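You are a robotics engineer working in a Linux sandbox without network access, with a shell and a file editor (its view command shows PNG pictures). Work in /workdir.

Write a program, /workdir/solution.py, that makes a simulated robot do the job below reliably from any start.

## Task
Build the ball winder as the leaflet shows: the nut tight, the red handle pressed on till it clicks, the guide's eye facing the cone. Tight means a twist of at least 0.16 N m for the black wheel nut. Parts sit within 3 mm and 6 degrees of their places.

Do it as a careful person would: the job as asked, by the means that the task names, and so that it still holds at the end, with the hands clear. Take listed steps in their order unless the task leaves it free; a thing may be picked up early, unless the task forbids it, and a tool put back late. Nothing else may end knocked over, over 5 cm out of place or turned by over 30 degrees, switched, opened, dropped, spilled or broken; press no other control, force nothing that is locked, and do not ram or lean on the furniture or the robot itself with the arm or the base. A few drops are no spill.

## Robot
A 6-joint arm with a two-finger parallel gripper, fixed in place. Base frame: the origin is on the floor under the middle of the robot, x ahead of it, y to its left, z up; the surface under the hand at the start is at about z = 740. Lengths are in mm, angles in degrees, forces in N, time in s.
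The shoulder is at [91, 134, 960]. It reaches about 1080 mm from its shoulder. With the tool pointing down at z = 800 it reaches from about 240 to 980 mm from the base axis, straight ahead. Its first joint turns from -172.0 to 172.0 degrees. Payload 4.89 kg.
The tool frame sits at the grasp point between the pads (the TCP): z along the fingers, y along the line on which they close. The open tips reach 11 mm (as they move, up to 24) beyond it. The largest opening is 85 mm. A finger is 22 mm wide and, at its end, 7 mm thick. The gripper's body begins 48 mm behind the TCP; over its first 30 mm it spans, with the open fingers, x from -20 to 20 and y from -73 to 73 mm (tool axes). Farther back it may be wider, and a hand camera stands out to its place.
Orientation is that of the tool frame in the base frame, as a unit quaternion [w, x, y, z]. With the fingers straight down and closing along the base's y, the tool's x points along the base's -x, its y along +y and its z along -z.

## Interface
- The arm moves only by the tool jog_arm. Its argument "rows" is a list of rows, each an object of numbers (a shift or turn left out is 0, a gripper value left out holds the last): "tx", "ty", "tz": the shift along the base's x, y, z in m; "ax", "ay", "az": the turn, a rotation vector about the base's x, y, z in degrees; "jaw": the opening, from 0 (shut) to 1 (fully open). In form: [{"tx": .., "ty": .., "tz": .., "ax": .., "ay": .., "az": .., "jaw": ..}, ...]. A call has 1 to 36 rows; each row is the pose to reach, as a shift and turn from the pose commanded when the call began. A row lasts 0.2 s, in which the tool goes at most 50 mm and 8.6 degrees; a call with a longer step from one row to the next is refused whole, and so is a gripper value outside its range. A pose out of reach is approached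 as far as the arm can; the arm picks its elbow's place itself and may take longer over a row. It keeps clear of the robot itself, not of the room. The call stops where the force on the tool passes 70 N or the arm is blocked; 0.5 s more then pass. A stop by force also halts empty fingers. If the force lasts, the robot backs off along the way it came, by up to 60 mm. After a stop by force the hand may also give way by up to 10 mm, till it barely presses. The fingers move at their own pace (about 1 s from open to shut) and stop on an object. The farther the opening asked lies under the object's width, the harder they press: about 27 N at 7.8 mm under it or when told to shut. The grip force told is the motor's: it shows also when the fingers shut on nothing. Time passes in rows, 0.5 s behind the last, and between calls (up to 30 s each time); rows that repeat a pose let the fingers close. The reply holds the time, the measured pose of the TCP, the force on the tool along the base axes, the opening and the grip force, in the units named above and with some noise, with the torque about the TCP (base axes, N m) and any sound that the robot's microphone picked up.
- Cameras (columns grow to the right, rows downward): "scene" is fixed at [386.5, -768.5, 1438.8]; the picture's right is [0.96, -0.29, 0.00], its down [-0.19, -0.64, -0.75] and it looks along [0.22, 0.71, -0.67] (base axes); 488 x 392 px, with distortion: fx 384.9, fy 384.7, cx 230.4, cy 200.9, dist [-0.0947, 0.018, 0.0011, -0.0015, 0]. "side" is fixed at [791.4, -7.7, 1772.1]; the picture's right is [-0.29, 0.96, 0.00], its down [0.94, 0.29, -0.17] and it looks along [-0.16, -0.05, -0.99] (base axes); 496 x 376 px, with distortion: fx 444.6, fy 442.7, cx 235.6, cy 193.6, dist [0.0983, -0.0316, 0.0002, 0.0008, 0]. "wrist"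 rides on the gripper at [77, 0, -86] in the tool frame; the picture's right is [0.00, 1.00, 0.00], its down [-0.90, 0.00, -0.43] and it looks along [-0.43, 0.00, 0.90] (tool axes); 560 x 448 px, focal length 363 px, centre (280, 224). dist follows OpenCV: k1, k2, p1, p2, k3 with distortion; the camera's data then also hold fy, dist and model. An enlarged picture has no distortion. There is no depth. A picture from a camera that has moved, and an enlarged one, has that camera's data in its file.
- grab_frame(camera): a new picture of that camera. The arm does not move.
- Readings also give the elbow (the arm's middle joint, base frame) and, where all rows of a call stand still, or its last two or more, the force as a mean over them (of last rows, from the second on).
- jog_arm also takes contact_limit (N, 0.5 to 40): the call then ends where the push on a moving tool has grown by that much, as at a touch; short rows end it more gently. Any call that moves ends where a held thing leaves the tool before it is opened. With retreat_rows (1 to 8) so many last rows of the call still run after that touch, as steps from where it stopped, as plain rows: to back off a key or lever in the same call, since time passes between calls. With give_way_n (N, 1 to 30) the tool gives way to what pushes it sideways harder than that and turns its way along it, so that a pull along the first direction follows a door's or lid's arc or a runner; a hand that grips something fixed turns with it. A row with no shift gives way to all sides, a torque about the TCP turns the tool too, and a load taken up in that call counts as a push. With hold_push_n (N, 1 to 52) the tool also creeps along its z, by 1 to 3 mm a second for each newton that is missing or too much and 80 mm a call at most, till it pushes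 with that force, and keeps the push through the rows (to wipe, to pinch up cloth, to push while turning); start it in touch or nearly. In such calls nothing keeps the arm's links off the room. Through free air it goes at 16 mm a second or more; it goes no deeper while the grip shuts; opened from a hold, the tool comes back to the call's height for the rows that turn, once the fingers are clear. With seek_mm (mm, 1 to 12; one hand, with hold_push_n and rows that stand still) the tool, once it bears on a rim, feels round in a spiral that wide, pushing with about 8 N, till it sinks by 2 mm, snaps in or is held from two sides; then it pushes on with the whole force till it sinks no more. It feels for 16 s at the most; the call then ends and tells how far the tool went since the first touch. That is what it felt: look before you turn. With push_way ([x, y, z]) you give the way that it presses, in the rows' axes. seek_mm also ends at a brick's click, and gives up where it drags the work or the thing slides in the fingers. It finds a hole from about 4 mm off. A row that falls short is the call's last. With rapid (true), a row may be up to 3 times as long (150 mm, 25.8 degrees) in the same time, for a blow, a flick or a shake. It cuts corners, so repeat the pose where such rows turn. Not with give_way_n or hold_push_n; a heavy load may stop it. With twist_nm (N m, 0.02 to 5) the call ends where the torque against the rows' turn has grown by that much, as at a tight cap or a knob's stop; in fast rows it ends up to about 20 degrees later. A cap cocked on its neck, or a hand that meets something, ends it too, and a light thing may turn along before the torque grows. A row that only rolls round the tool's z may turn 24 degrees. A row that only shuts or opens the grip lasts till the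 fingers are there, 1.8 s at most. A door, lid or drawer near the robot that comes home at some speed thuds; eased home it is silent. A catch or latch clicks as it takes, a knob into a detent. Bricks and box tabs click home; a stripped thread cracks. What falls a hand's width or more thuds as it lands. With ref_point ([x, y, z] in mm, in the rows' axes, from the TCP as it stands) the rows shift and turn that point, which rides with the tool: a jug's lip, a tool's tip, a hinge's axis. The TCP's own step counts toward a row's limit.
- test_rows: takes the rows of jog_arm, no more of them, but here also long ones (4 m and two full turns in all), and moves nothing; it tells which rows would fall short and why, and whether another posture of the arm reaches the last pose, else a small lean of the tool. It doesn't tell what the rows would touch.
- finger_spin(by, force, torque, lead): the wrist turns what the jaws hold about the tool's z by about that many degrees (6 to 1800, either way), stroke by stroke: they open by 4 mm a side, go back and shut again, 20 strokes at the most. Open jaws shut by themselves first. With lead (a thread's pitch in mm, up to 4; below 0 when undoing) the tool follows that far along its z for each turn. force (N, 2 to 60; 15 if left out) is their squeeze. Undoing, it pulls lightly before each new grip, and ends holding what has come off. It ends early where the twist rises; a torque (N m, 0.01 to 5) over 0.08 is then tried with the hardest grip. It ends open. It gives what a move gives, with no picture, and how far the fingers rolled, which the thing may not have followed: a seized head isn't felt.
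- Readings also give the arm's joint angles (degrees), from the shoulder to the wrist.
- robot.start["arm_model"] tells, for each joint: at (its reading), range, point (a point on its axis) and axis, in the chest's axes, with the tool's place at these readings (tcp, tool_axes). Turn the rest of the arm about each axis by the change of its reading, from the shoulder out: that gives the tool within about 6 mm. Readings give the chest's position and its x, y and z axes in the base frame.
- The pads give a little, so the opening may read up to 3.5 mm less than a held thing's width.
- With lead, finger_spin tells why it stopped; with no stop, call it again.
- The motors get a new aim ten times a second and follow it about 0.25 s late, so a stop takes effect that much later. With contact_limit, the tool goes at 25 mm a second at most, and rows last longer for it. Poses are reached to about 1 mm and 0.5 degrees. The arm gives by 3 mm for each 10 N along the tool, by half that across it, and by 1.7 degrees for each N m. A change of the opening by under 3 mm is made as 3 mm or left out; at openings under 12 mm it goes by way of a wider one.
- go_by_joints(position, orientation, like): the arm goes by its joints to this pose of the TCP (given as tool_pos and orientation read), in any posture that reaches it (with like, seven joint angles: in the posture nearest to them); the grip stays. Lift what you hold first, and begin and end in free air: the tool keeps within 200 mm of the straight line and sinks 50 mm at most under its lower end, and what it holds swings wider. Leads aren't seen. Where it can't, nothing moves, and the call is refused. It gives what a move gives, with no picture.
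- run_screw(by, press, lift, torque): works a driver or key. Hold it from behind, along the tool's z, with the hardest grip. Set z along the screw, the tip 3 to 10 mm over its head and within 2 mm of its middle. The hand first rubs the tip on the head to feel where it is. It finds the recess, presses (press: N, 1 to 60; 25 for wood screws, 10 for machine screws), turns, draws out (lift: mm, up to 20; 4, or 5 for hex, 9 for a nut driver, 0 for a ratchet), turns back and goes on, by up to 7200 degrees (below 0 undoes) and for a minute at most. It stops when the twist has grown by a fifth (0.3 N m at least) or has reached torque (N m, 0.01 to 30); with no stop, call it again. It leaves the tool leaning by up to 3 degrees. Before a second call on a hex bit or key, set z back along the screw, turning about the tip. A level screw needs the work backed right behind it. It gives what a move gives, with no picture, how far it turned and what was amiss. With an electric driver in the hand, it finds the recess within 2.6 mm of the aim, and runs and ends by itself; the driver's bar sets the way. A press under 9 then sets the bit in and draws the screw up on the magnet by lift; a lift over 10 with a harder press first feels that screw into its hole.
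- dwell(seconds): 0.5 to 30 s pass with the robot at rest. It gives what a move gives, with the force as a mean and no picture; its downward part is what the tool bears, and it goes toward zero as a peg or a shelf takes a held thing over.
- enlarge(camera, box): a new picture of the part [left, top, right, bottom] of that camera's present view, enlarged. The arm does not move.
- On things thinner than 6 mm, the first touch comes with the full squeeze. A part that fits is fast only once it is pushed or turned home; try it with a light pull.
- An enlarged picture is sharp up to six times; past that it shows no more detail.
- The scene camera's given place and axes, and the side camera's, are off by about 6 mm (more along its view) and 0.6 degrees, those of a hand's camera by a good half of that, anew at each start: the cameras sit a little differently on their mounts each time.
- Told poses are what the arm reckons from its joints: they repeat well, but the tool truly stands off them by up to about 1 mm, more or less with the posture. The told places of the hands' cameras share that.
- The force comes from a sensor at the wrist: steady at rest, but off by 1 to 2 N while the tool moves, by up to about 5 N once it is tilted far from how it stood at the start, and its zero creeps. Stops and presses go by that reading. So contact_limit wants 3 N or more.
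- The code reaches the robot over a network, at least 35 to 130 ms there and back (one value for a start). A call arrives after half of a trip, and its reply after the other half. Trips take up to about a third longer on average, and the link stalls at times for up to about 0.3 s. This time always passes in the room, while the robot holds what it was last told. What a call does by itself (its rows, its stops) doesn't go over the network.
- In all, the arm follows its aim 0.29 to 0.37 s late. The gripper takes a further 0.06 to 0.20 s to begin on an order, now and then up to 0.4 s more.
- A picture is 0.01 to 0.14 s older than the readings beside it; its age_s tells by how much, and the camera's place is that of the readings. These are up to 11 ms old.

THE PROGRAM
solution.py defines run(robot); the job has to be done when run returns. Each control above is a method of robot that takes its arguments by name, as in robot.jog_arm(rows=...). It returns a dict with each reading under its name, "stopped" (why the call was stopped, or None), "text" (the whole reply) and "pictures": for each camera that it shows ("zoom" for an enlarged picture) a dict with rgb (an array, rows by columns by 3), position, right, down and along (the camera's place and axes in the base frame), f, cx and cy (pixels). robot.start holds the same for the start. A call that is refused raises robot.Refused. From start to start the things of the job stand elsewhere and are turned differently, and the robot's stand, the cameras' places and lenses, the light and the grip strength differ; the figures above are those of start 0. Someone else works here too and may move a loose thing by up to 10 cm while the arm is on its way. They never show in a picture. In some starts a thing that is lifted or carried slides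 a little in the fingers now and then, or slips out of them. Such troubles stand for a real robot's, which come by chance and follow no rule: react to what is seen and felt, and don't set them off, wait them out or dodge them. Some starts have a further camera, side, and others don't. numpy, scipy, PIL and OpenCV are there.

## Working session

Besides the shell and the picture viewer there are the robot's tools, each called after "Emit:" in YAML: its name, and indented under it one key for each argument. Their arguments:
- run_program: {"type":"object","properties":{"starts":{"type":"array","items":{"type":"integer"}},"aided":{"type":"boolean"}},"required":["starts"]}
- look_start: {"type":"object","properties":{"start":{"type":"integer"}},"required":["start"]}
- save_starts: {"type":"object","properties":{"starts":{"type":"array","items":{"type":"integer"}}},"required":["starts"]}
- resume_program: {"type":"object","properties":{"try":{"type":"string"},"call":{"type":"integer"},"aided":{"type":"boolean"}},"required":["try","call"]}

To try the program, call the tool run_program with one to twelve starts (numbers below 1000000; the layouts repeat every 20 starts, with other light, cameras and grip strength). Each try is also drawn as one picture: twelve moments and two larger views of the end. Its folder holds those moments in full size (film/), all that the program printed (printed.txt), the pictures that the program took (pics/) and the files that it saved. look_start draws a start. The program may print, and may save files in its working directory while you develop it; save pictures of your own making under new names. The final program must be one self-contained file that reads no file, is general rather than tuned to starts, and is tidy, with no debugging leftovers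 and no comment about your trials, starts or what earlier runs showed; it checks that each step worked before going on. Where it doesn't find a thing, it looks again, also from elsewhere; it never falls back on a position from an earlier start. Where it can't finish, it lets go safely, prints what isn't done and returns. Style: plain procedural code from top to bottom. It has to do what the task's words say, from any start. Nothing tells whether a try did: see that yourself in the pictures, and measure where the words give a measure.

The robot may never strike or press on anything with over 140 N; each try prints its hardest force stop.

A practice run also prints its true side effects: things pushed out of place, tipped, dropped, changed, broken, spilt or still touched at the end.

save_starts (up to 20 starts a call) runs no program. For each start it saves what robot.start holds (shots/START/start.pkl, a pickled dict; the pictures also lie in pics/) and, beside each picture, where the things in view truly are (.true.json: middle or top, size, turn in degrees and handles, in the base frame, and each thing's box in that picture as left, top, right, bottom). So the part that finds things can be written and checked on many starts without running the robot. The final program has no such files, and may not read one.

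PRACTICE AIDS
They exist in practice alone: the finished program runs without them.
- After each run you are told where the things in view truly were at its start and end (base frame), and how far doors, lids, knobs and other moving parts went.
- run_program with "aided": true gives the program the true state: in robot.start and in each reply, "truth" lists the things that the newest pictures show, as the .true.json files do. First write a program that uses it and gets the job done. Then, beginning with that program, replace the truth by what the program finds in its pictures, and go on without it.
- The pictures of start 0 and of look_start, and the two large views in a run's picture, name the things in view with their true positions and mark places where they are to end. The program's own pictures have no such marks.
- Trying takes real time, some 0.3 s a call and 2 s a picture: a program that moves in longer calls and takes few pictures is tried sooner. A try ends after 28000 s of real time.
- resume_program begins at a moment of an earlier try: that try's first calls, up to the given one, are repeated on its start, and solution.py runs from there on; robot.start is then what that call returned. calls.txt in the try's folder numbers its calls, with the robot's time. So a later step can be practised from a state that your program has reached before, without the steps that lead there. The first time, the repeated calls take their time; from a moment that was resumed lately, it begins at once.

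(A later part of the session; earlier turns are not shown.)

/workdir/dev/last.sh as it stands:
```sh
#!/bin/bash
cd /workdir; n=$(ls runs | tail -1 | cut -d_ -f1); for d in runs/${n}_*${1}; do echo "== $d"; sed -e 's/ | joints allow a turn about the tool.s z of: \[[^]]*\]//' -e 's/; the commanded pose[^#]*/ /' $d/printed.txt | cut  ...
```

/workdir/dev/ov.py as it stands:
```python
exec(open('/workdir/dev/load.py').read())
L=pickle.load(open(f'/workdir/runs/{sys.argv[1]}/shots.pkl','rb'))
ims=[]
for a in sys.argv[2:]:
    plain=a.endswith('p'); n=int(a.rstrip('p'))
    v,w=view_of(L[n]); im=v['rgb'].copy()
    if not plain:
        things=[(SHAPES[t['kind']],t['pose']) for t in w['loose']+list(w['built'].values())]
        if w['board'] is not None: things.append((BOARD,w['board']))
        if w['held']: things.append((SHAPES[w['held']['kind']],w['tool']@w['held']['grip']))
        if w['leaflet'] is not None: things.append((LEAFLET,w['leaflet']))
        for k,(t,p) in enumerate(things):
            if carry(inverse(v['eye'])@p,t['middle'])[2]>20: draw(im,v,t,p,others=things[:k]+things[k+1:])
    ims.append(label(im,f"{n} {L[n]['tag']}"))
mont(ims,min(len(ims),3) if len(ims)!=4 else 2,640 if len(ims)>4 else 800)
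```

```bash
cd /workdir; dev/last.sh | head -230; cat dev/tl.py; python3 dev/tl.py | head -60
```

```text
== runs/013_start0
    calibration [ 1.68 -3.67  5.44  0.06 -0.01  0.   -4.28  1.53 -0.01] 0.97 4 #6
    examined wheel 0.7 0.73 [717.74 -283.06 740.00 | yaw -76.6 tilt 0.0>97] #8
    examined cone 0.62 0.75 [776.31 205.26 740.00 | yaw 0.0 tilt 0.0>-85] #9
    examined spindle 0.72 0.7 [694.48 194.76 740.00 | yaw -47.1 tilt 0.0>-47] #10
    examined nut 0.65 0.83 [547.36 -130.79 740.00 | yaw 0.0 tilt 0.0>18] #11
    examined bush 0.74 0.89 [580.21 60.12 740.00 | yaw -0.0 tilt 0.0>166] #12
    examined guide 0.5 0.7 [566.52 -361.50 740.00 | yaw 34.1 tilt 0.0>144] #14
    examined offcut 0.74 0.99 [695.58 -454.75 740.00 | yaw -0.1 tilt 0.0>20] #15
    examined handle 0.78 1.0 [485.48 -424.96 751.03 | yaw -5.8 tilt 88.0>-6] #16
    examined bush 0.86 0.95 [585.11 -22.92 740.00 | yaw -0.0 tilt 0.0>111] #17
    board height 758.52 #17
    calibration [ 1.34 -2.71  4.88  0.18  0.05  0.02 -0.07  0.16 -0.01] 0.96 8 #21
    PLAN bush 43 0 0 [580.21 60.12 766.02 | yaw 165.0 tilt 180.0>-14] #21
    look again bush [-0.51 -0.35 -0.  ] [579.70 59.77 740.52 | yaw -0.0 tilt 0.0>-26] 0.99 #22
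    gripped bush 27.6 27.0 [0.15 -0.53 25.56 | yaw 164.9 tilt 179.9>-8] #22
    in hand [0.25 0.03 0.3 ] [-0.01  0.02  0.  ] 1.0 27.6 #23
    in hand [0.05 0.03 0.54] [-0.03 -0.25  0.  ] 1.0 27.6 #23
    down [0.26 0.27 -0.21 | yaw 0.1 tilt 0.2>32] ft_force: [1.1, -0.5, 1.6] | moment: [0.1, 0.18, 0.02] | width: 27.6 | stopped in row 16: the force on the tool changed by as much as was asked #23
    look again bush [-0.07  0.02 -0.  ] [735.94 -31.31 758.52 | yaw -0.1 tilt 0.0>-69] 0.99 #24
    PLAN bush 43 0 0 [585.11 -22.92 766.02 | yaw 165.0 tilt 180.0>-69] #24
    look again bush [-0.48  0.18 -0.  ] [584.63 -22.75 740.52 | yaw -0.0 tilt 0.0>99] 1.0 #25
    gripped bush 27.9 27.3 [-0.05 0.27 25.22 | yaw 164.8 tilt 180.0>66] #25
    in hand [0.08 0.03 0.23] [0.   0.01 0.  ] 1.0 27.9 #26
    in hand [-0.23  0.02  0.6 ] [ 0.02 -0.36  0.01] 1.0 27.9 #26
    down [0.19 -0.00 -0.14 | yaw 0.1 tilt 0.0>-2] ft_force: [0.6, 0.0, 0.8] | moment: [0.01, 0.08, 0.0] | width: 27.9 | stopped in row 16: the force on the tool changed by as much as was asked #26
    look again bush [-0.04  0.04 -0.  ] [735.79 -120.10 758.52 | yaw -0.1 tilt 0.0>-68] 0.99 #27
    PLAN wheel 49 0 0 [717.74 -283.06 779.00 | yaw 148.4 tilt 180.0>-83] #27
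    look again wheel [-0.31 -0.57 -0.  ] [717.43 -283.63 740.52 | yaw -76.6 tilt 0.0>27] 0.92 #28
    gripped wheel 34.1 27.3 [0.09 -0.17 38.43 | yaw -135.0 tilt 179.9>164] #28
    in hand [ 0.19 -0.04  0.7 ] [-0.04  0.11  0.  ] 0.86 34.1 #29
    in hand [ 0.21 -0.05  0.88] [-0.09 -0.03 -0.01] 0.86 34.1 #29
    down [-0.03 0.38 -0.18 | yaw -0.1 tilt 0.2>1] ft_force: [0.8, 0.2, -0.9] | moment: [-0.04, 0.11, 0.02] | width: 34.1 | stopped in row 19: the force on the tool changed by as much as was asked #29
    look again wheel [ 0.07 -0.2  -0.  ] [735.90 -120.33 768.52 | yaw -89.8 tilt 0.0>-13] 0.79 #30
    PLAN nut 43 -15 0 [547.36 -130.79 768.02 | yaw 150.0 tilt 180.0>-162] #30
    look again nut [-0.02 -0.68  0.  ] [547.34 -131.47 740.52 | yaw 0.0 tilt 0.0>43] 0.91 #31
    gripped nut 27.9 27.3 [-0.11 0.20 27.47 | yaw 149.8 tilt 179.9>75] #31
    in hand [ 0.01 -0.02  0.12] [-0.01  0.02  0.  ] 0.94 27.9 #32
    in hand [-0.26 -0.02  0.44] [-0.08 -0.11  0.  ] 0.93 27.9 #32
    down [-0.19 0.19 5.99 | yaw 0.1 tilt 0.2>149] ft_force: [1.2, 0.0, 0.6] | moment: [-0.05, 0.07, 0.02] | width: 27.9 | stopped in row 8: the force on the tool changed by as much as was asked #32
    spin [735.53 -119.87 831.00 | yaw 5.2 tilt 179.9>3] ft_force: [1.0, 0.5, 0.3] | mean force: [1.04, 0.59, 0.3] | moment: [-0.07, 0.14, 0.0] | width: 42.0 | fingers rolled: 1060.0 | strokes: 7 #32
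    spin [735.73 -119.87 829.60 | yaw 5.3 tilt 179.0>-24] ft_force: [1.3, 0.4, 0.7] | mean force: [1.44, 0.44, 0.82] | moment: [-0.06, 0.17, 0.0] | width: 42.0 | fingers rolled: 900.0 | strokes: 6 #32
    spin [735.33 -119.97 829.70 | yaw 157.2 tilt 179.3>-2] ft_force: [0.4, 0.4, 0.6] | mean force: [0.58, 0.28, 0.79] | moment: [-0.07, 0.05, 0.0] | width: 41.6 | fingers rolled: 187.0 | strokes: 4 | stopped: the twist at the wrist rose to the torque asked for #32
    twist [ 0.  -0.  -0.7] ft_force: [0.1, 0.4, 0.8] | moment: [-0.09, 0.02, -0.01] | width: 27.6 | stopped in row 3: the torque grew by the amount asked #32
    look again nut [-0.06  0.24  0.  ] [735.77 -119.90 799.82 | yaw -0.1 tilt 0.0>-94] 0.82 #33
    PLAN spindle 51 0 0 [694.48 194.76 778.32 | yaw 132.9 tilt 180.0>133] #33
    look again spindle [-0.73 -0.17 -0.  ] [693.75 194.59 740.52 | yaw -46.8 tilt 0.0>-128] 0.85 #34
    gripped spindle 36.0 26.3 [-0.31 -0.01 37.60 | yaw -179.8 tilt 179.7>-50] #34
    in hand [-0.08  0.08  0.22] [0.01 0.18 0.  ] 0.77 36.0 #35
    in hand [-0.54  0.08  1.19] [0.   0.93 0.02] 0.86 36.0 #35
    in hand [ 0.01 -0.    0.01] [ 0.01  0.02 -0.  ] 0.9 36.0 #36
    in hand [ 0.03 -0.01  0.  ] [ 0.02  0.04 -0.  ] 0.89 36.0 #36
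    down [0.44 0.12 -0.88 | yaw -0.2 tilt 0.1>-136] ft_force: [0.3, 0.3, 2.9] | moment: [0.0, 0.13, 0.02] | width: 36.0 #36
    look again spindle [-0.01 -0.66  0.  ] [736.00 -32.00 768.52 | yaw 90.2 tilt 0.0>-148] 0.87 #37
    PLAN cone 50 -270 15 [782.23 205.26 795.48 | yaw -180.0 tilt 165.0>180] #37
    look again cone [-0.78 -0.94  0.  ] [775.52 204.32 740.52 | yaw -0.0 tilt 0.0>-23] 0.96 #38
    gripped cone 34.8 26.0 [-8.45 0.26 54.82 | yaw -179.8 tilt 164.7>-1] #38
    in hand [ 0.06  0.21 -0.21] [-0.08 -0.03 -0.02] 0.92 34.8 #39
    in hand [ 0.21  0.23 -0.86] [-0.06 -0.5   0.04] 0.97 34.8 #39
    down [0.31 -0.40 0.34 | yaw -0.1 tilt 0.3>149] ft_force: [1.2, 2.4, 3.8] | moment: [0.03, 0.27, -0.06] | width: 34.8 #39
    look again cone [0.26 0.7  0.  ] [736.26 -31.30 810.52 | yaw 90.2 tilt 20.0>90] 0.99 #40
    PLAN handle 37 15 90 [502.23 -426.65 785.41 | yaw -5.8 tilt 178.0>-6] #41
    look again handle [-0.02 -0.94 -0.  ] [485.47 -425.91 751.55 | yaw -5.8 tilt 88.0>-6] 0.99 #42
    gripped handle 0.0 17.0 [-18.28 -0.73 34.53 | yaw -119.6 tilt 89.8>-0] #42
handle: the grip on the handle is wrong
    ft_force: [0.9, 0.5, -0.3] | moment: [-0.06, 0.12, 0.0] | width: 30.8 #42
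    examined handle 0.79 0.87 [485.20 -430.27 751.55 | yaw -6.8 tilt 88.0>-7] #44
    PLAN handle 37 -135 -30 [517.64 -434.16 764.67 | yaw 173.2 tilt 122.0>173] #44
    look again handle [-0.99  0.88 -0.  ] [484.20 -429.39 751.55 | yaw -6.8 tilt 88.0>-7] 1.0 #45
    gripped handle 22.8 26.1 [6.10 -0.19 35.13 | yaw 179.8 tilt 150.0>180] #45
    in hand [-0.72  0.05  0.08] [-0.05 -0.09  0.03] 1.0 22.8 #46
    in hand [-1.43  0.05  0.55] [-0.16 -2.42  0.11] 1.0 22.8 #46
    down [0.04 -0.12 1.88 | yaw 0.3 tilt 0.4>-120] ft_force: [-0.7, 0.5, 2.4] | moment: [-0.05, -0.04, -0.05] | width: 22.8 | stopped in row 13: the force on the tool changed by as much as was asked #46
    handle top 53.29 #47
    press 10 52.89 ft_force: [1.0, 0.0, 2.0] | moment: [0.0, 0.16, 0.02] | width: 0.0 | stopped in row 6: the force on the tool changed by as much as was asked #47
    press 20 51.49 ft_force: [0.5, 0.1, 3.9] | moment: [0.0, 0.09, 0.02] | width: 0.0 | heard: snap | stopped in row 10: the force on the tool changed by as much as was asked #47
    press 30 51.59 ft_force: [0.2, 0.7, 4.4] | moment: [-0.05, 0.07, 0.0] | width: 0.0 | stopped in row 12: the force on the tool changed by as much as was asked #47
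    press 40 51.59 ft_force: [1.0, -0.6, 5.3] | moment: [0.09, 0.0, -0.02] | width: 0.0 | stopped in row 16: the force on the tool changed by as much as was asked #47
    look again handle [1.54 0.38 0.  ] [737.56 -161.96 781.52 | yaw -89.8 tilt 0.0>-19] 0.99 #48
    PLAN guide 33 0 30 [573.25 -371.43 826.81 | yaw 124.1 tilt 150.0>124] #48
    look again guide [-0.11  0.18  0.  ] [566.40 -361.32 740.52 | yaw 36.5 tilt 0.0>140] 0.97 #49
    gripped guide 17.9 27.0 [-32.32 0.19 80.06 | yaw 90.0 tilt 150.2>-0] #49
guide: the move was stopped: stopped in row 15: the held thing left the tool 
    ft_force: [1.0, 0.1, 0.6] | moment: [0.01, 0.14, 0.07] | width: 0.0 | heard: thud | stopped in row 15: the held thing left the tool #49
    examined guide 0.45 0.9 [599.81 -282.86 740.52 | yaw 46.6 tilt 0.0>-105] #52
    PLAN guide 33 0 30 [608.54 -291.10 826.81 | yaw 136.6 tilt 150.0>137] #52
    look again guide [0.08 0.01 0.  ] [599.90 -282.85 740.52 | yaw 46.4 tilt 0.0>-115] 0.97 #53
    gripped guide 17.9 26.9 [-32.48 -0.53 81.03 | yaw 89.8 tilt 150.1>0] #53
    in hand [-0.23  0.16 -0.04] [-0.    0.11  0.01] 0.6 17.9 #54
    in hand [-2.55  0.14  5.41] [-0.17 -0.52  0.18] 0.78 17.9 #54
    in hand [0.   0.02 0.02] [-0.02  0.    0.02] 0.78 17.9 #55
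    in hand [-0.32  0.13  0.62] [-0.11  0.12  0.04] 0.79 17.9 #55
    down [0.04 0.53 10.83 | yaw -0.1 tilt 0.1>-49] ft_force: [2.2, 0.2, 0.8] | moment: [0.03, 0.26, 0.05] | width: 17.9 | stopped in row 7: the force on the tool changed by as much as was asked #55
    seek [-0.55 -0.05 7.30 | yaw 1.4 tilt 0.2>172] ft_force: [0.3, 2.9, 8.3] | mean force: [1.3, 0.38, 7.57] | moment: [0.11, 0.32, 0.0] | width: 17.9 | the tool went since the first touch: [0.2, -0.7, -3.4] #55
    in hand [-0.28 -0.15 -0.39] [-0.06  0.1   0.03] 0.71 17.9 #56
    in hand [ 1.78 -0.03 -2.09] [-0.2   0.73  0.17] 0.77 17.9 #56
    down [-0.82 0.11 7.33 | yaw -0.7 tilt 0.3>-44] ft_force: [1.5, 0.0, 0.5] | moment: [0.11, 0.12, 0.02] | width: 17.9 | stopped in row 8: the force on the tool changed by as much as was asked #56
    seek [0.77 0.09 3.61 | yaw -1.7 tilt 0.6>-70] ft_force: [-2.1, -1.3, 11.1] | mean force: [1.04, 0.98, 7.67] | moment: [-0.08, 0.49, 0.14] | width: 17.9 | the tool went since the first touch: [0.8, 1.4, -3.8] #56
    in hand [ 0.18  0.2  -0.02] [-0.    0.11  0.04] 0.61 17.9 #57
    in hand [ 3.32  0.91 -4.1 ] [-0.28  1.06 -0.12] 0.83 17.9 #57
    in hand [0.23 0.11 0.06] [-0.11  0.12 -0.04] 0.8 17.9 #58
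    in hand [ 0.92  0.82 -0.55] [-0.5   0.2  -0.13] 0.81 17.9 #58
    down [0.64 -0.29 8.90 | yaw 0.3 tilt 0.2>136] ft_force: [0.6, 0.4, 0.7] | moment: [0.05, 0.35, 0.03] | width: 17.9 | stopped in row 7: the force on the tool changed by as much as was asked #58
    seek [1.84 -1.54 5.92 | yaw -0.7 tilt 0.1>112] ft_force: [-2.5, 0.1, 7.8] | mean force: [0.74, 1.16, 7.67] | moment: [-0.04, 0.48, 0.11] | width: 17.9 | the tool went since the first touch: [1.0, 1.3, -3.1] #58
guide: the guide does not go onto its place
    ft_force: [1.0, 0.6, -0.4] | moment: [-0.03, 0.18, 0.07] | width: 17.9 #58
    look again guide [-2.38  0.65  0.  ] [597.51 -282.20 740.52 | yaw 46.6 tilt 0.0>-129] 0.97 #60
    PLAN guide 33 0 30 [606.23 -290.45 826.81 | yaw 136.6 tilt 150.0>137] #60
    look again guide [-0.1   0.26  0.  ] [597.41 -281.94 740.52 | yaw 46.8 tilt 0.0>-135] 0.97 #61
    gripped guide 17.9 26.6 [-32.44 -0.15 80.24 | yaw 89.9 tilt 150.2>0] #61
    in hand [-0.15 -0.05 -0.29] [-0.11 -0.06 -0.01] 0.68 17.9 #62
    in hand [ 1.57 -0.02 -3.35] [-0.02 -0.35  0.04] 0.91 17.9 #62
    in hand [ 0.02  0.   -0.01] [-0.    0.01  0.01] 0.91 17.9 #63
    in hand [ 0.22  0.01 -0.45] [-0.01 -0.1   0.05] 0.88 17.9 #63
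    down [0.01 0.65 3.93 | yaw 0.1 tilt 0.2>-159] ft_force: [1.1, 0.3, 0.2] | moment: [0.04, 0.28, 0.04] | width: 17.9 | stopped in row 9: the force on the tool changed by as much as was asked #63
    seek [-0.48 -0.27 2.01 | yaw 0.3 tilt 0.8>-151] ft_force: [-0.7, 5.4, 8.0] | mean force: [0.92, 0.76, 7.87] | moment: [0.34, 0.33, -0.02] | width: 17.9 | the tool went since the first touch: [1.3, -1.3, -2.0] #63
    in hand [ 0.09 -0.03 -0.07] [-0.09  0.13 -0.06] 0.72 17.9 #64
    in hand [ 1.8   0.35 -1.1 ] [-0.37  0.83 -0.1 ] 0.91 17.9 #64
    in hand [ 0.01  0.04 -0.  ] [-0.03  0.01 -0.  ] 0.92 17.9 #65
    in hand [ 0.19  0.2  -0.07] [-0.15  0.06  0.02] 0.9 17.9 #65
    down [-1.91 -0.62 17.55 | yaw -0.5 tilt 0.6>32] ft_force: [1.6, -0.1, 0.6] | moment: [0.08, 0.18, 0.01] | width: 17.9 | stopped in row 4: the force on the tool changed by as much as was asked #65
    seek [0.39 1.69 3.22 | yaw 0.2 tilt 1.1>-23] ft_force: [0.4, 0.5, 0.1] | mean force: [1.14, 0.12, 7.03] | moment: [-0.02, 0.05, 0.06] | width: 17.9 | the tool went since the first touch: [-1.3, 3.1, -14.2] | stopped in row 1: it sank and bears again, or is held from two sides #65
    in hand [-0.11  0.09 -0.07] [ 0.   -0.13  0.02] 0.91 17.9 #66
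    in hand [-0.18 -0.   -0.85] [ 0.04 -0.53  0.12] 0.91 17.9 #66
    down [0.11 0.84 2.97 | yaw 0.1 tilt 0.3>-74] ft_force: [0.2, 1.1, -0.1] | moment: [-0.03, 0.31, 0.08] | width: 17.9 | stopped in row 10: the force on the tool changed by as much as was asked #66
    seek [-0.31 -0.31 0.50 | yaw -0.4 tilt 0.7>-146] ft_force: [0.3, 6.6, 6.0] | mean force: [0.58, 0.98, 7.57] | moment: [0.26, 0.41, 0.03] | width: 17.9 | the tool went since the first touch: [1.1, -1.3, -2.5] #66
    push [-0.32 -1.12 -0.10 | yaw -0.9 tilt 0.7>-146] ft_force: [-1.5, 7.1, 19.7] | mean force: [-1.28, 7.21, 18.46] | moment: [0.28, 0.42, 0.04] | width: 17.9 #66
    look again guide [-0.67 -0.12  0.  ] [735.51 51.99 744.52 | yaw 89.2 tilt 0.0>-134] 0.87 #67
exec(open('/workdir/dev/load.py').read())
for s in range(20):
    print(s, '; '.join('%s (%d,%d) y%d'%(t['name'].split()[-1],t['centre'][0],t['centre'][1],t.get('yaw',0)) for t in sorted(truths(s),key=lambda t:t['name'])))
print(truths(0)[0])
0 leaflet (991,-3) y-85; nut (545,-132) y-123; bush (578,59) y63; bush (583,-23) y-66; wheel (716,-284) y-77; handle (509,-428) y-106; head (692,194) y133; cone (774,204) y-100; guide (565,-362) y37
1 nut (623,-150) y-155; bush (875,392) y-157; bush (667,80) y178; wheel (958,-354) y90; handle (571,-73) y-114; head (869,-11) y95; cone (730,213) y-38; guide (807,-213) y82
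2 nut (653,39) y108; bush (891,267) y134; bush (932,194) y111; wheel (803,-230) y-11; handle (609,-269) y-120; head (698,153) y169; cone (715,265) y89; guide (965,-250) y-150
3 nut (603,58) y32; bush (654,379) y-135; bush (843,306) y-118; offcut (694,-305) y-90; wheel (832,-241) y78; handle (551,-19) y-128; head (513,106) y140; cone (679,491) y-40; guide (601,-207) y-179
4 nut (534,8) y-105; bush (990,364) y-145; bush (651,79) y3; offcut (744,-355) y-90; wheel (910,-320) y157; handle (697,-15) y-43; head (774,349) y-82; cone (739,264) y-83; guide (544,-335) y32
5 nut (575,-385) y90; bush (848,269) y-91; bush (711,391) y-90; wheel (988,-253) y-106; handle (611,-95) y-33; head (670,131) y153; cone (643,24) y149; guide (748,-186) y-45
6 leaflet (939,-43) y-96; nut (446,-420) y25; bush (461,138) y83; bush (616,149) y-92; offcut (644,-455) y-90; wheel (784,-401) y-1; handle (703,-271) y-166; head (907,252) y156; cone (727,164) y50; guide (475,-82) y118
7 nut (587,-323) y13; bush (570,-131) y84; bush (534,171) y24; offcut (644,-455) y-90; wheel (912,-372) y9; handle (528,-276) y171; head (494,-77) y150; cone (767,272) y26; guide (640,-261) y55
8 nut (502,-74) y-110; bush (591,68) y159; bush (458,38) y-147; offcut (644,-405) y-90; wheel (713,-232) y-35; handle (532,-278) y20; head (804,-35) y-56; cone (417,180) y145; guide (776,-409) y35
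9 nut (882,46) y107; bush (615,7) y-64; bush (805,295) y-139; wheel (765,-201) y28; handle (610,-141) y166; head (774,356) y54; cone (641,317) y157; guide (621,-80) y-63
10 nut (517,-94) y-99; bush (596,267) y33; bush (687,268) y112; offcut (644,-405) y-90; wheel (777,-375) y96; handle (596,5) y94; head (792,384) y-60; cone (500,81) y52; guide (598,-309) y144
11 nut (892,-76) y130; bush (643,-145) y95; bush (525,23) y19; wheel (831,-312) y-6; handle (576,-270) y170; head (866,90) y139; cone (858,213) y170; guide (552,-361) y-88
12 nut (596,-189) y15; bush (496,203) y-128; bush (793,257) y-68; wheel (806,-184) y31; handle (672,-116) y101; head (887,216) y59; cone (805,439) y-47; guide (658,-352) y87
13 nut (621,35) y-112; bush (855,43) y-7; bush (862,240) y-53; offcut (694,-405) y-90; wheel (771,-251) y24; handle (845,-481) y161; head (527,100) y149; cone (781,171) y26; guide (503,-153) y36
14 nut (214,501) y171; bush (160,689) y61; bush (218,879) y-157; offcut (565,416) y-45; wheel (677,614) y95; handle (483,610) y-36; head (49,696) y134; cone (127,851) y74; guide (659,448) y-154
15 nut (773,-68) y135; bush (783,78) y-173; bush (491,285) y15; offcut (644,-405) y-90; wheel (506,-11) y121; handle (540,-215) y-167; head (770,279) y-22; cone (650,218) y-117; guide (721,-297) y44
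16 nut (625,-284) y-28; bush (844,-37) y-132; bush (580,-33) y-159; wheel (741,-279) y176; handle (511,-36) y-130; head (845,188) y78; cone (786,277) y3; guide (913,-368) y-120
17 nut (767,80) y72; bush (861,293) y-116; bush (813,387) y-8; wheel (738,-216) y-107; handle (454,-278) y-122; head (554,44) y-180; cone (727,250) y-114; guide (669,-457) y-136
18 nut (567,-78) y145; bush (528,13) y-165; bush (593,252) y104; offcut (644,-405) y-90; wheel (673,-244) y92; handle (545,-186) y-41; head (543,76) y98; cone (726,206) y54; guide (713,-507) y-68
19 nut (837,-483) y68; bush (920,341) y-103; bush (672,-66) y35; wheel (839,-255) y-89; handle (717,-283) y52; head (707,160) y8; cone (849,206) y163; guide (758,-106) y-22
{'name': 'brass bush', 'centre': [578.0, 59.0, 745.0], 'size': [28.0, 28.0, 10.0], 'yaw': 63.0, 'tilt': 0, 'foot_top_z': [740.0, 750.0], 'box': [198, 177, 208, 186]}
```

View /workdir/start0/pics/000_scene.png

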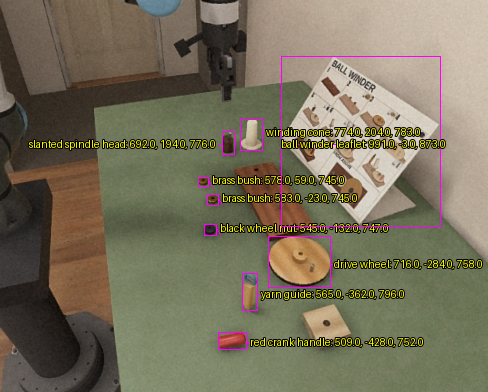

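```bash
cd /workdir; ls pics | head -50; ls runs; ls runs/013_start0 runs/013_start0/film; for d in runs/00[1-4]*; do echo $d; ls $d $d/pics | head -40; done
```

```text
leaf.png
m.png
sheet_scene_0.png
sheet_scene_1.png
sheet_side_0.png
sheet_side_1.png
sheet_wrist_0.png
sheet_wrist_1.png
002_start0
003_start4
004_start0
005_start0
006_start0
007_start0
008_start0
008_start4
009_start0
010_start0
011_start0
012_start0
013_start0
runs/013_start0:
calls.txt
film
film.png
pics
printed.txt
shots.pkl
solution.py

runs/013_start0/film:
00_0s.png
01_17s.png
02_40s.png
03_64s.png
04_83s.png
05_112s.png
06_137s.png
07_323s.png
08_383s.png
09_449s.png
10_558s.png
11_643s.png
runs/002_start0
runs/002_start0:
calls.txt
film
film.png
pics
printed.txt
solution.py

runs/002_start0/pics:
000_scene.json
000_scene.png
000_side.json
000_side.png
000_wrist.json
000_wrist.png
002_wrist.json
002_wrist.png
003_zoom.json
003_zoom.png
004_zoom.json
004_zoom.png
005_zoom.json
005_zoom.png
007_wrist.json
007_wrist.png
008_zoom.json
008_zoom.png
009_zoom.json
009_zoom.png
010_zoom.json
010_zoom.png
011_zoom.json
011_zoom.png
012_zoom.json
012_zoom.png
runs/003_start4
runs/003_start4:
pics

runs/003_start4/pics:
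000_scene.json
000_scene.png
000_side.json
000_side.png
000_wrist.json
000_wrist.png
runs/004_start0
runs/004_start0:
calls.txt
film
film.png
pics
printed.txt
shots.pkl
solution.py

runs/004_start0/pics:
000_scene.json
000_scene.png
000_side.json
000_side.png
000_wrist.json
000_wrist.png
001_zoom.json
001_zoom.png
003_zoom.json
003_zoom.png
005_zoom.json
005_zoom.png
008_zoom.json
008_zoom.png
010_zoom.json
010_zoom.png
012_zoom.json
012_zoom.png
015_zoom.json
015_zoom.png
017_zoom.json
017_zoom.png
019_zoom.json
019_zoom.png
022_zoom.json
022_zoom.png
024_zoom.json
024_zoom.png
026_zoom.json
026_zoom.png
```

View /workdir/pics/leaf.png

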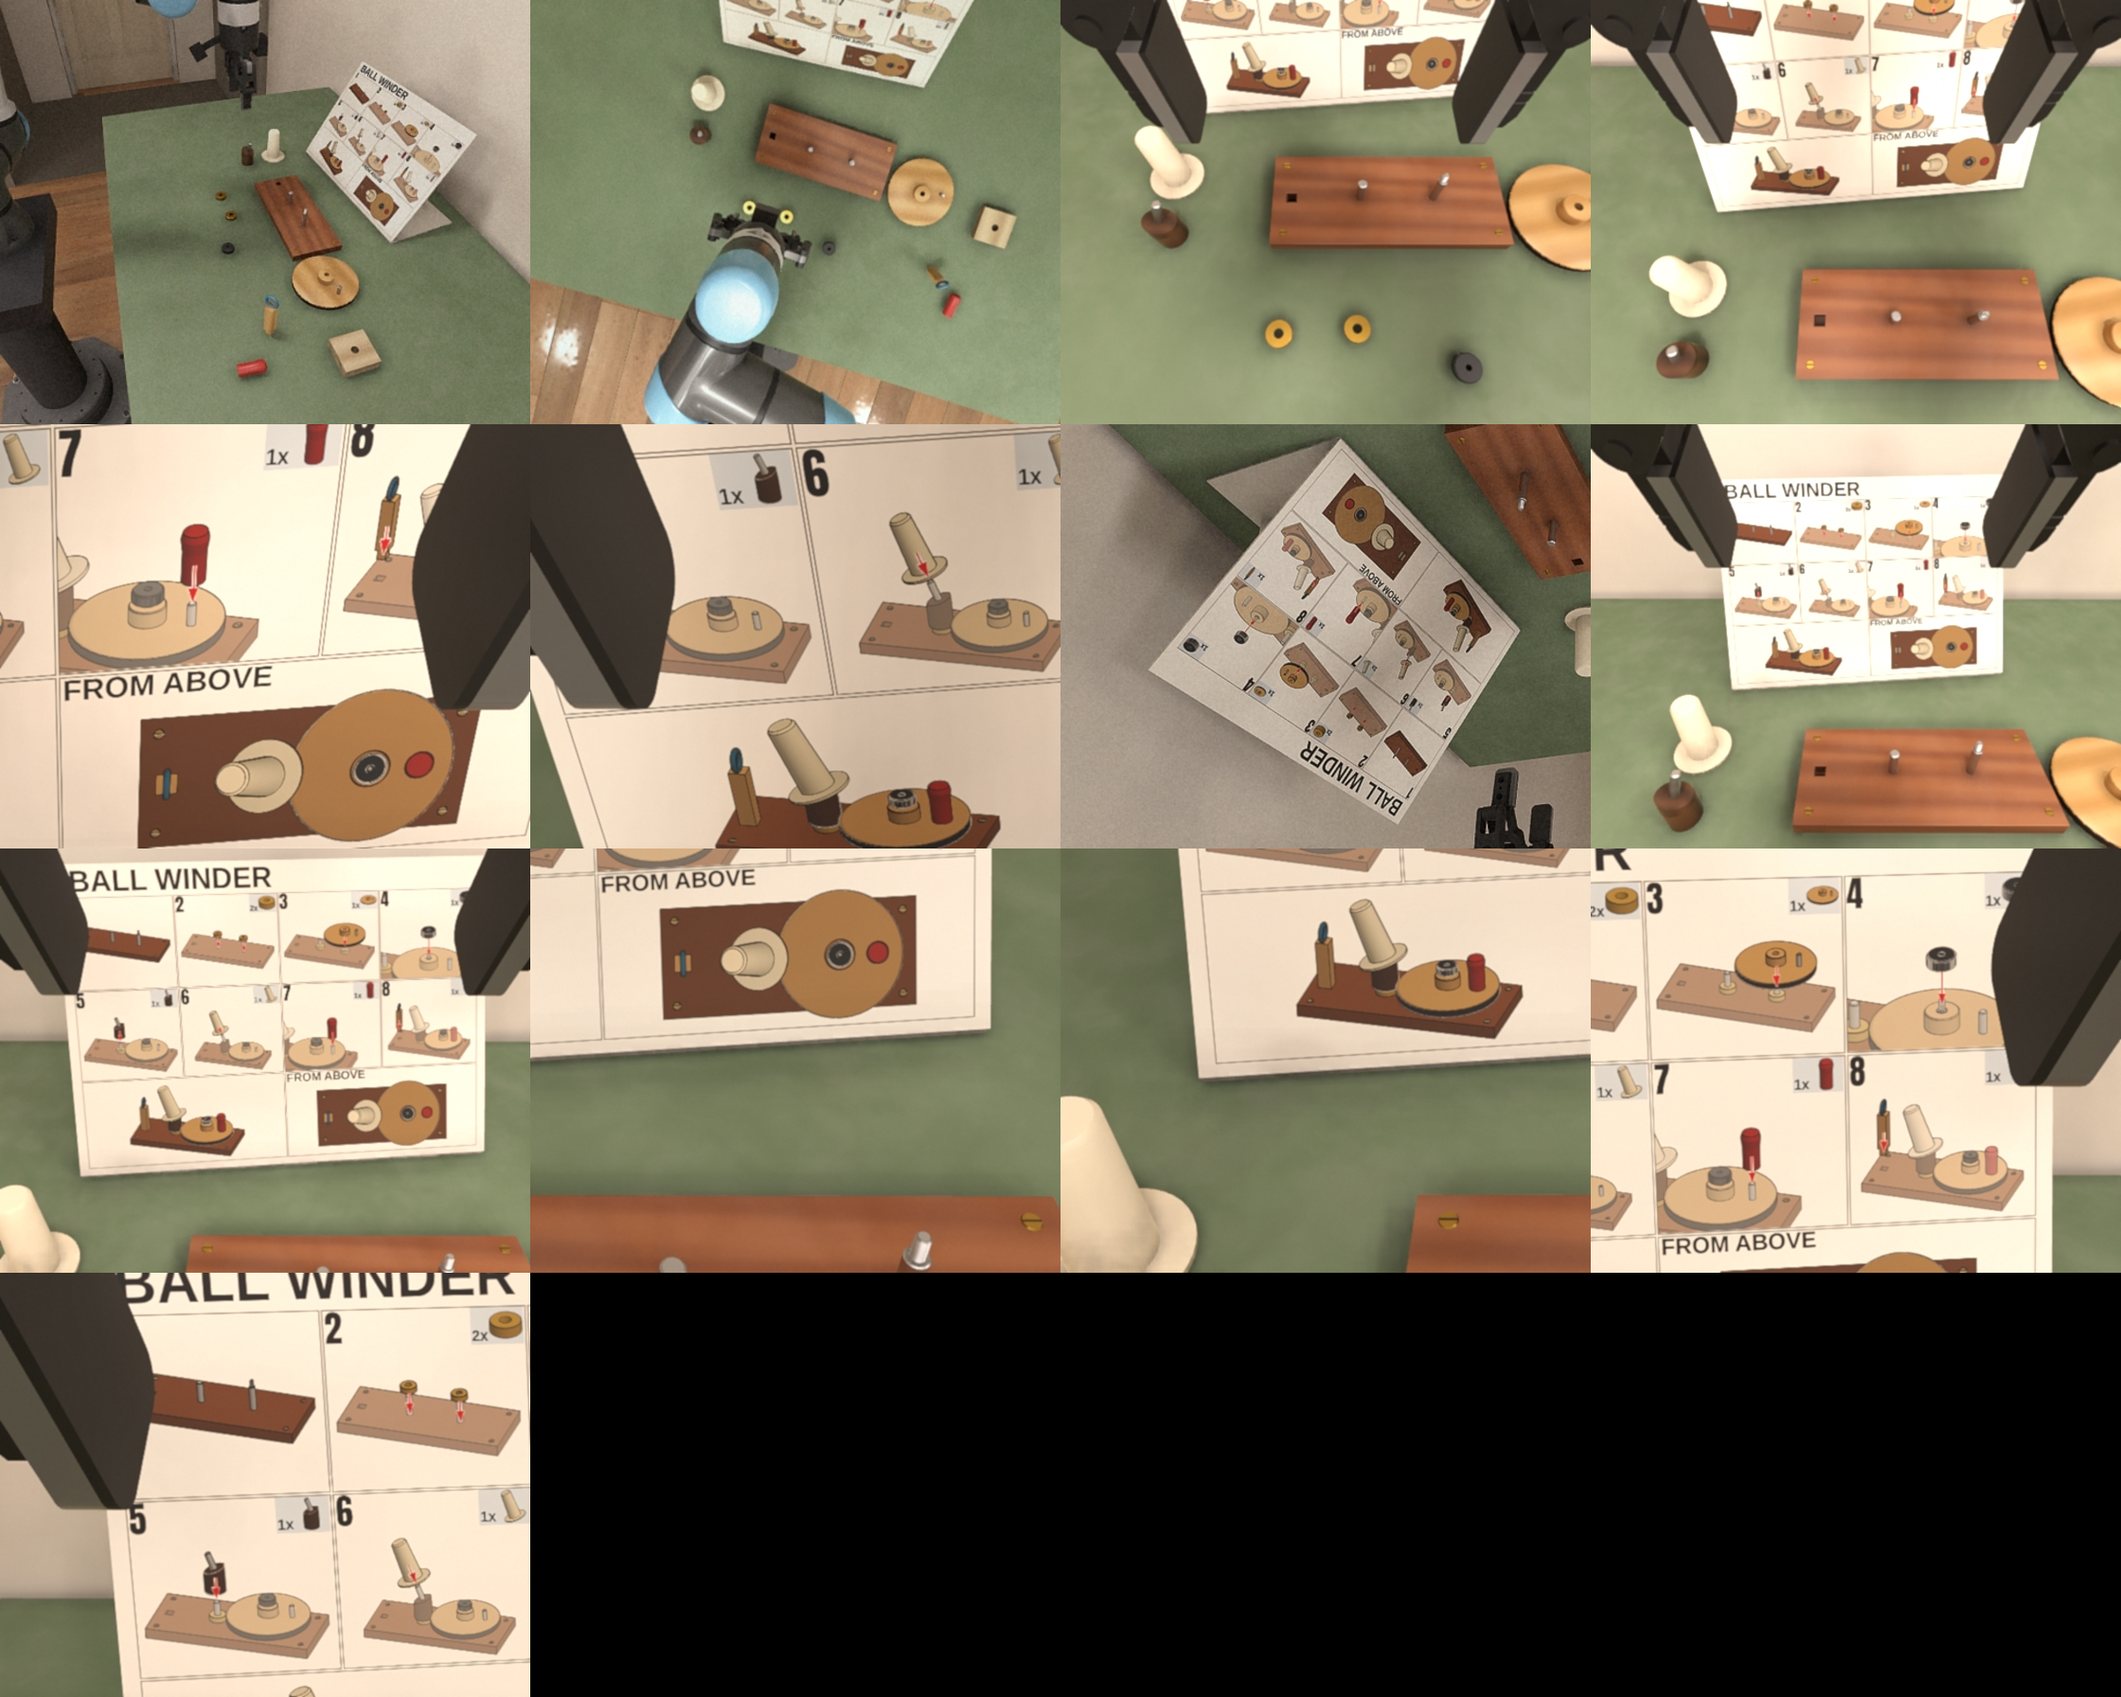

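```bash
cd /workdir; python3 dev/ov.py 013_start0 42p 42 49 54 62 67
```

```text
(no output)
```

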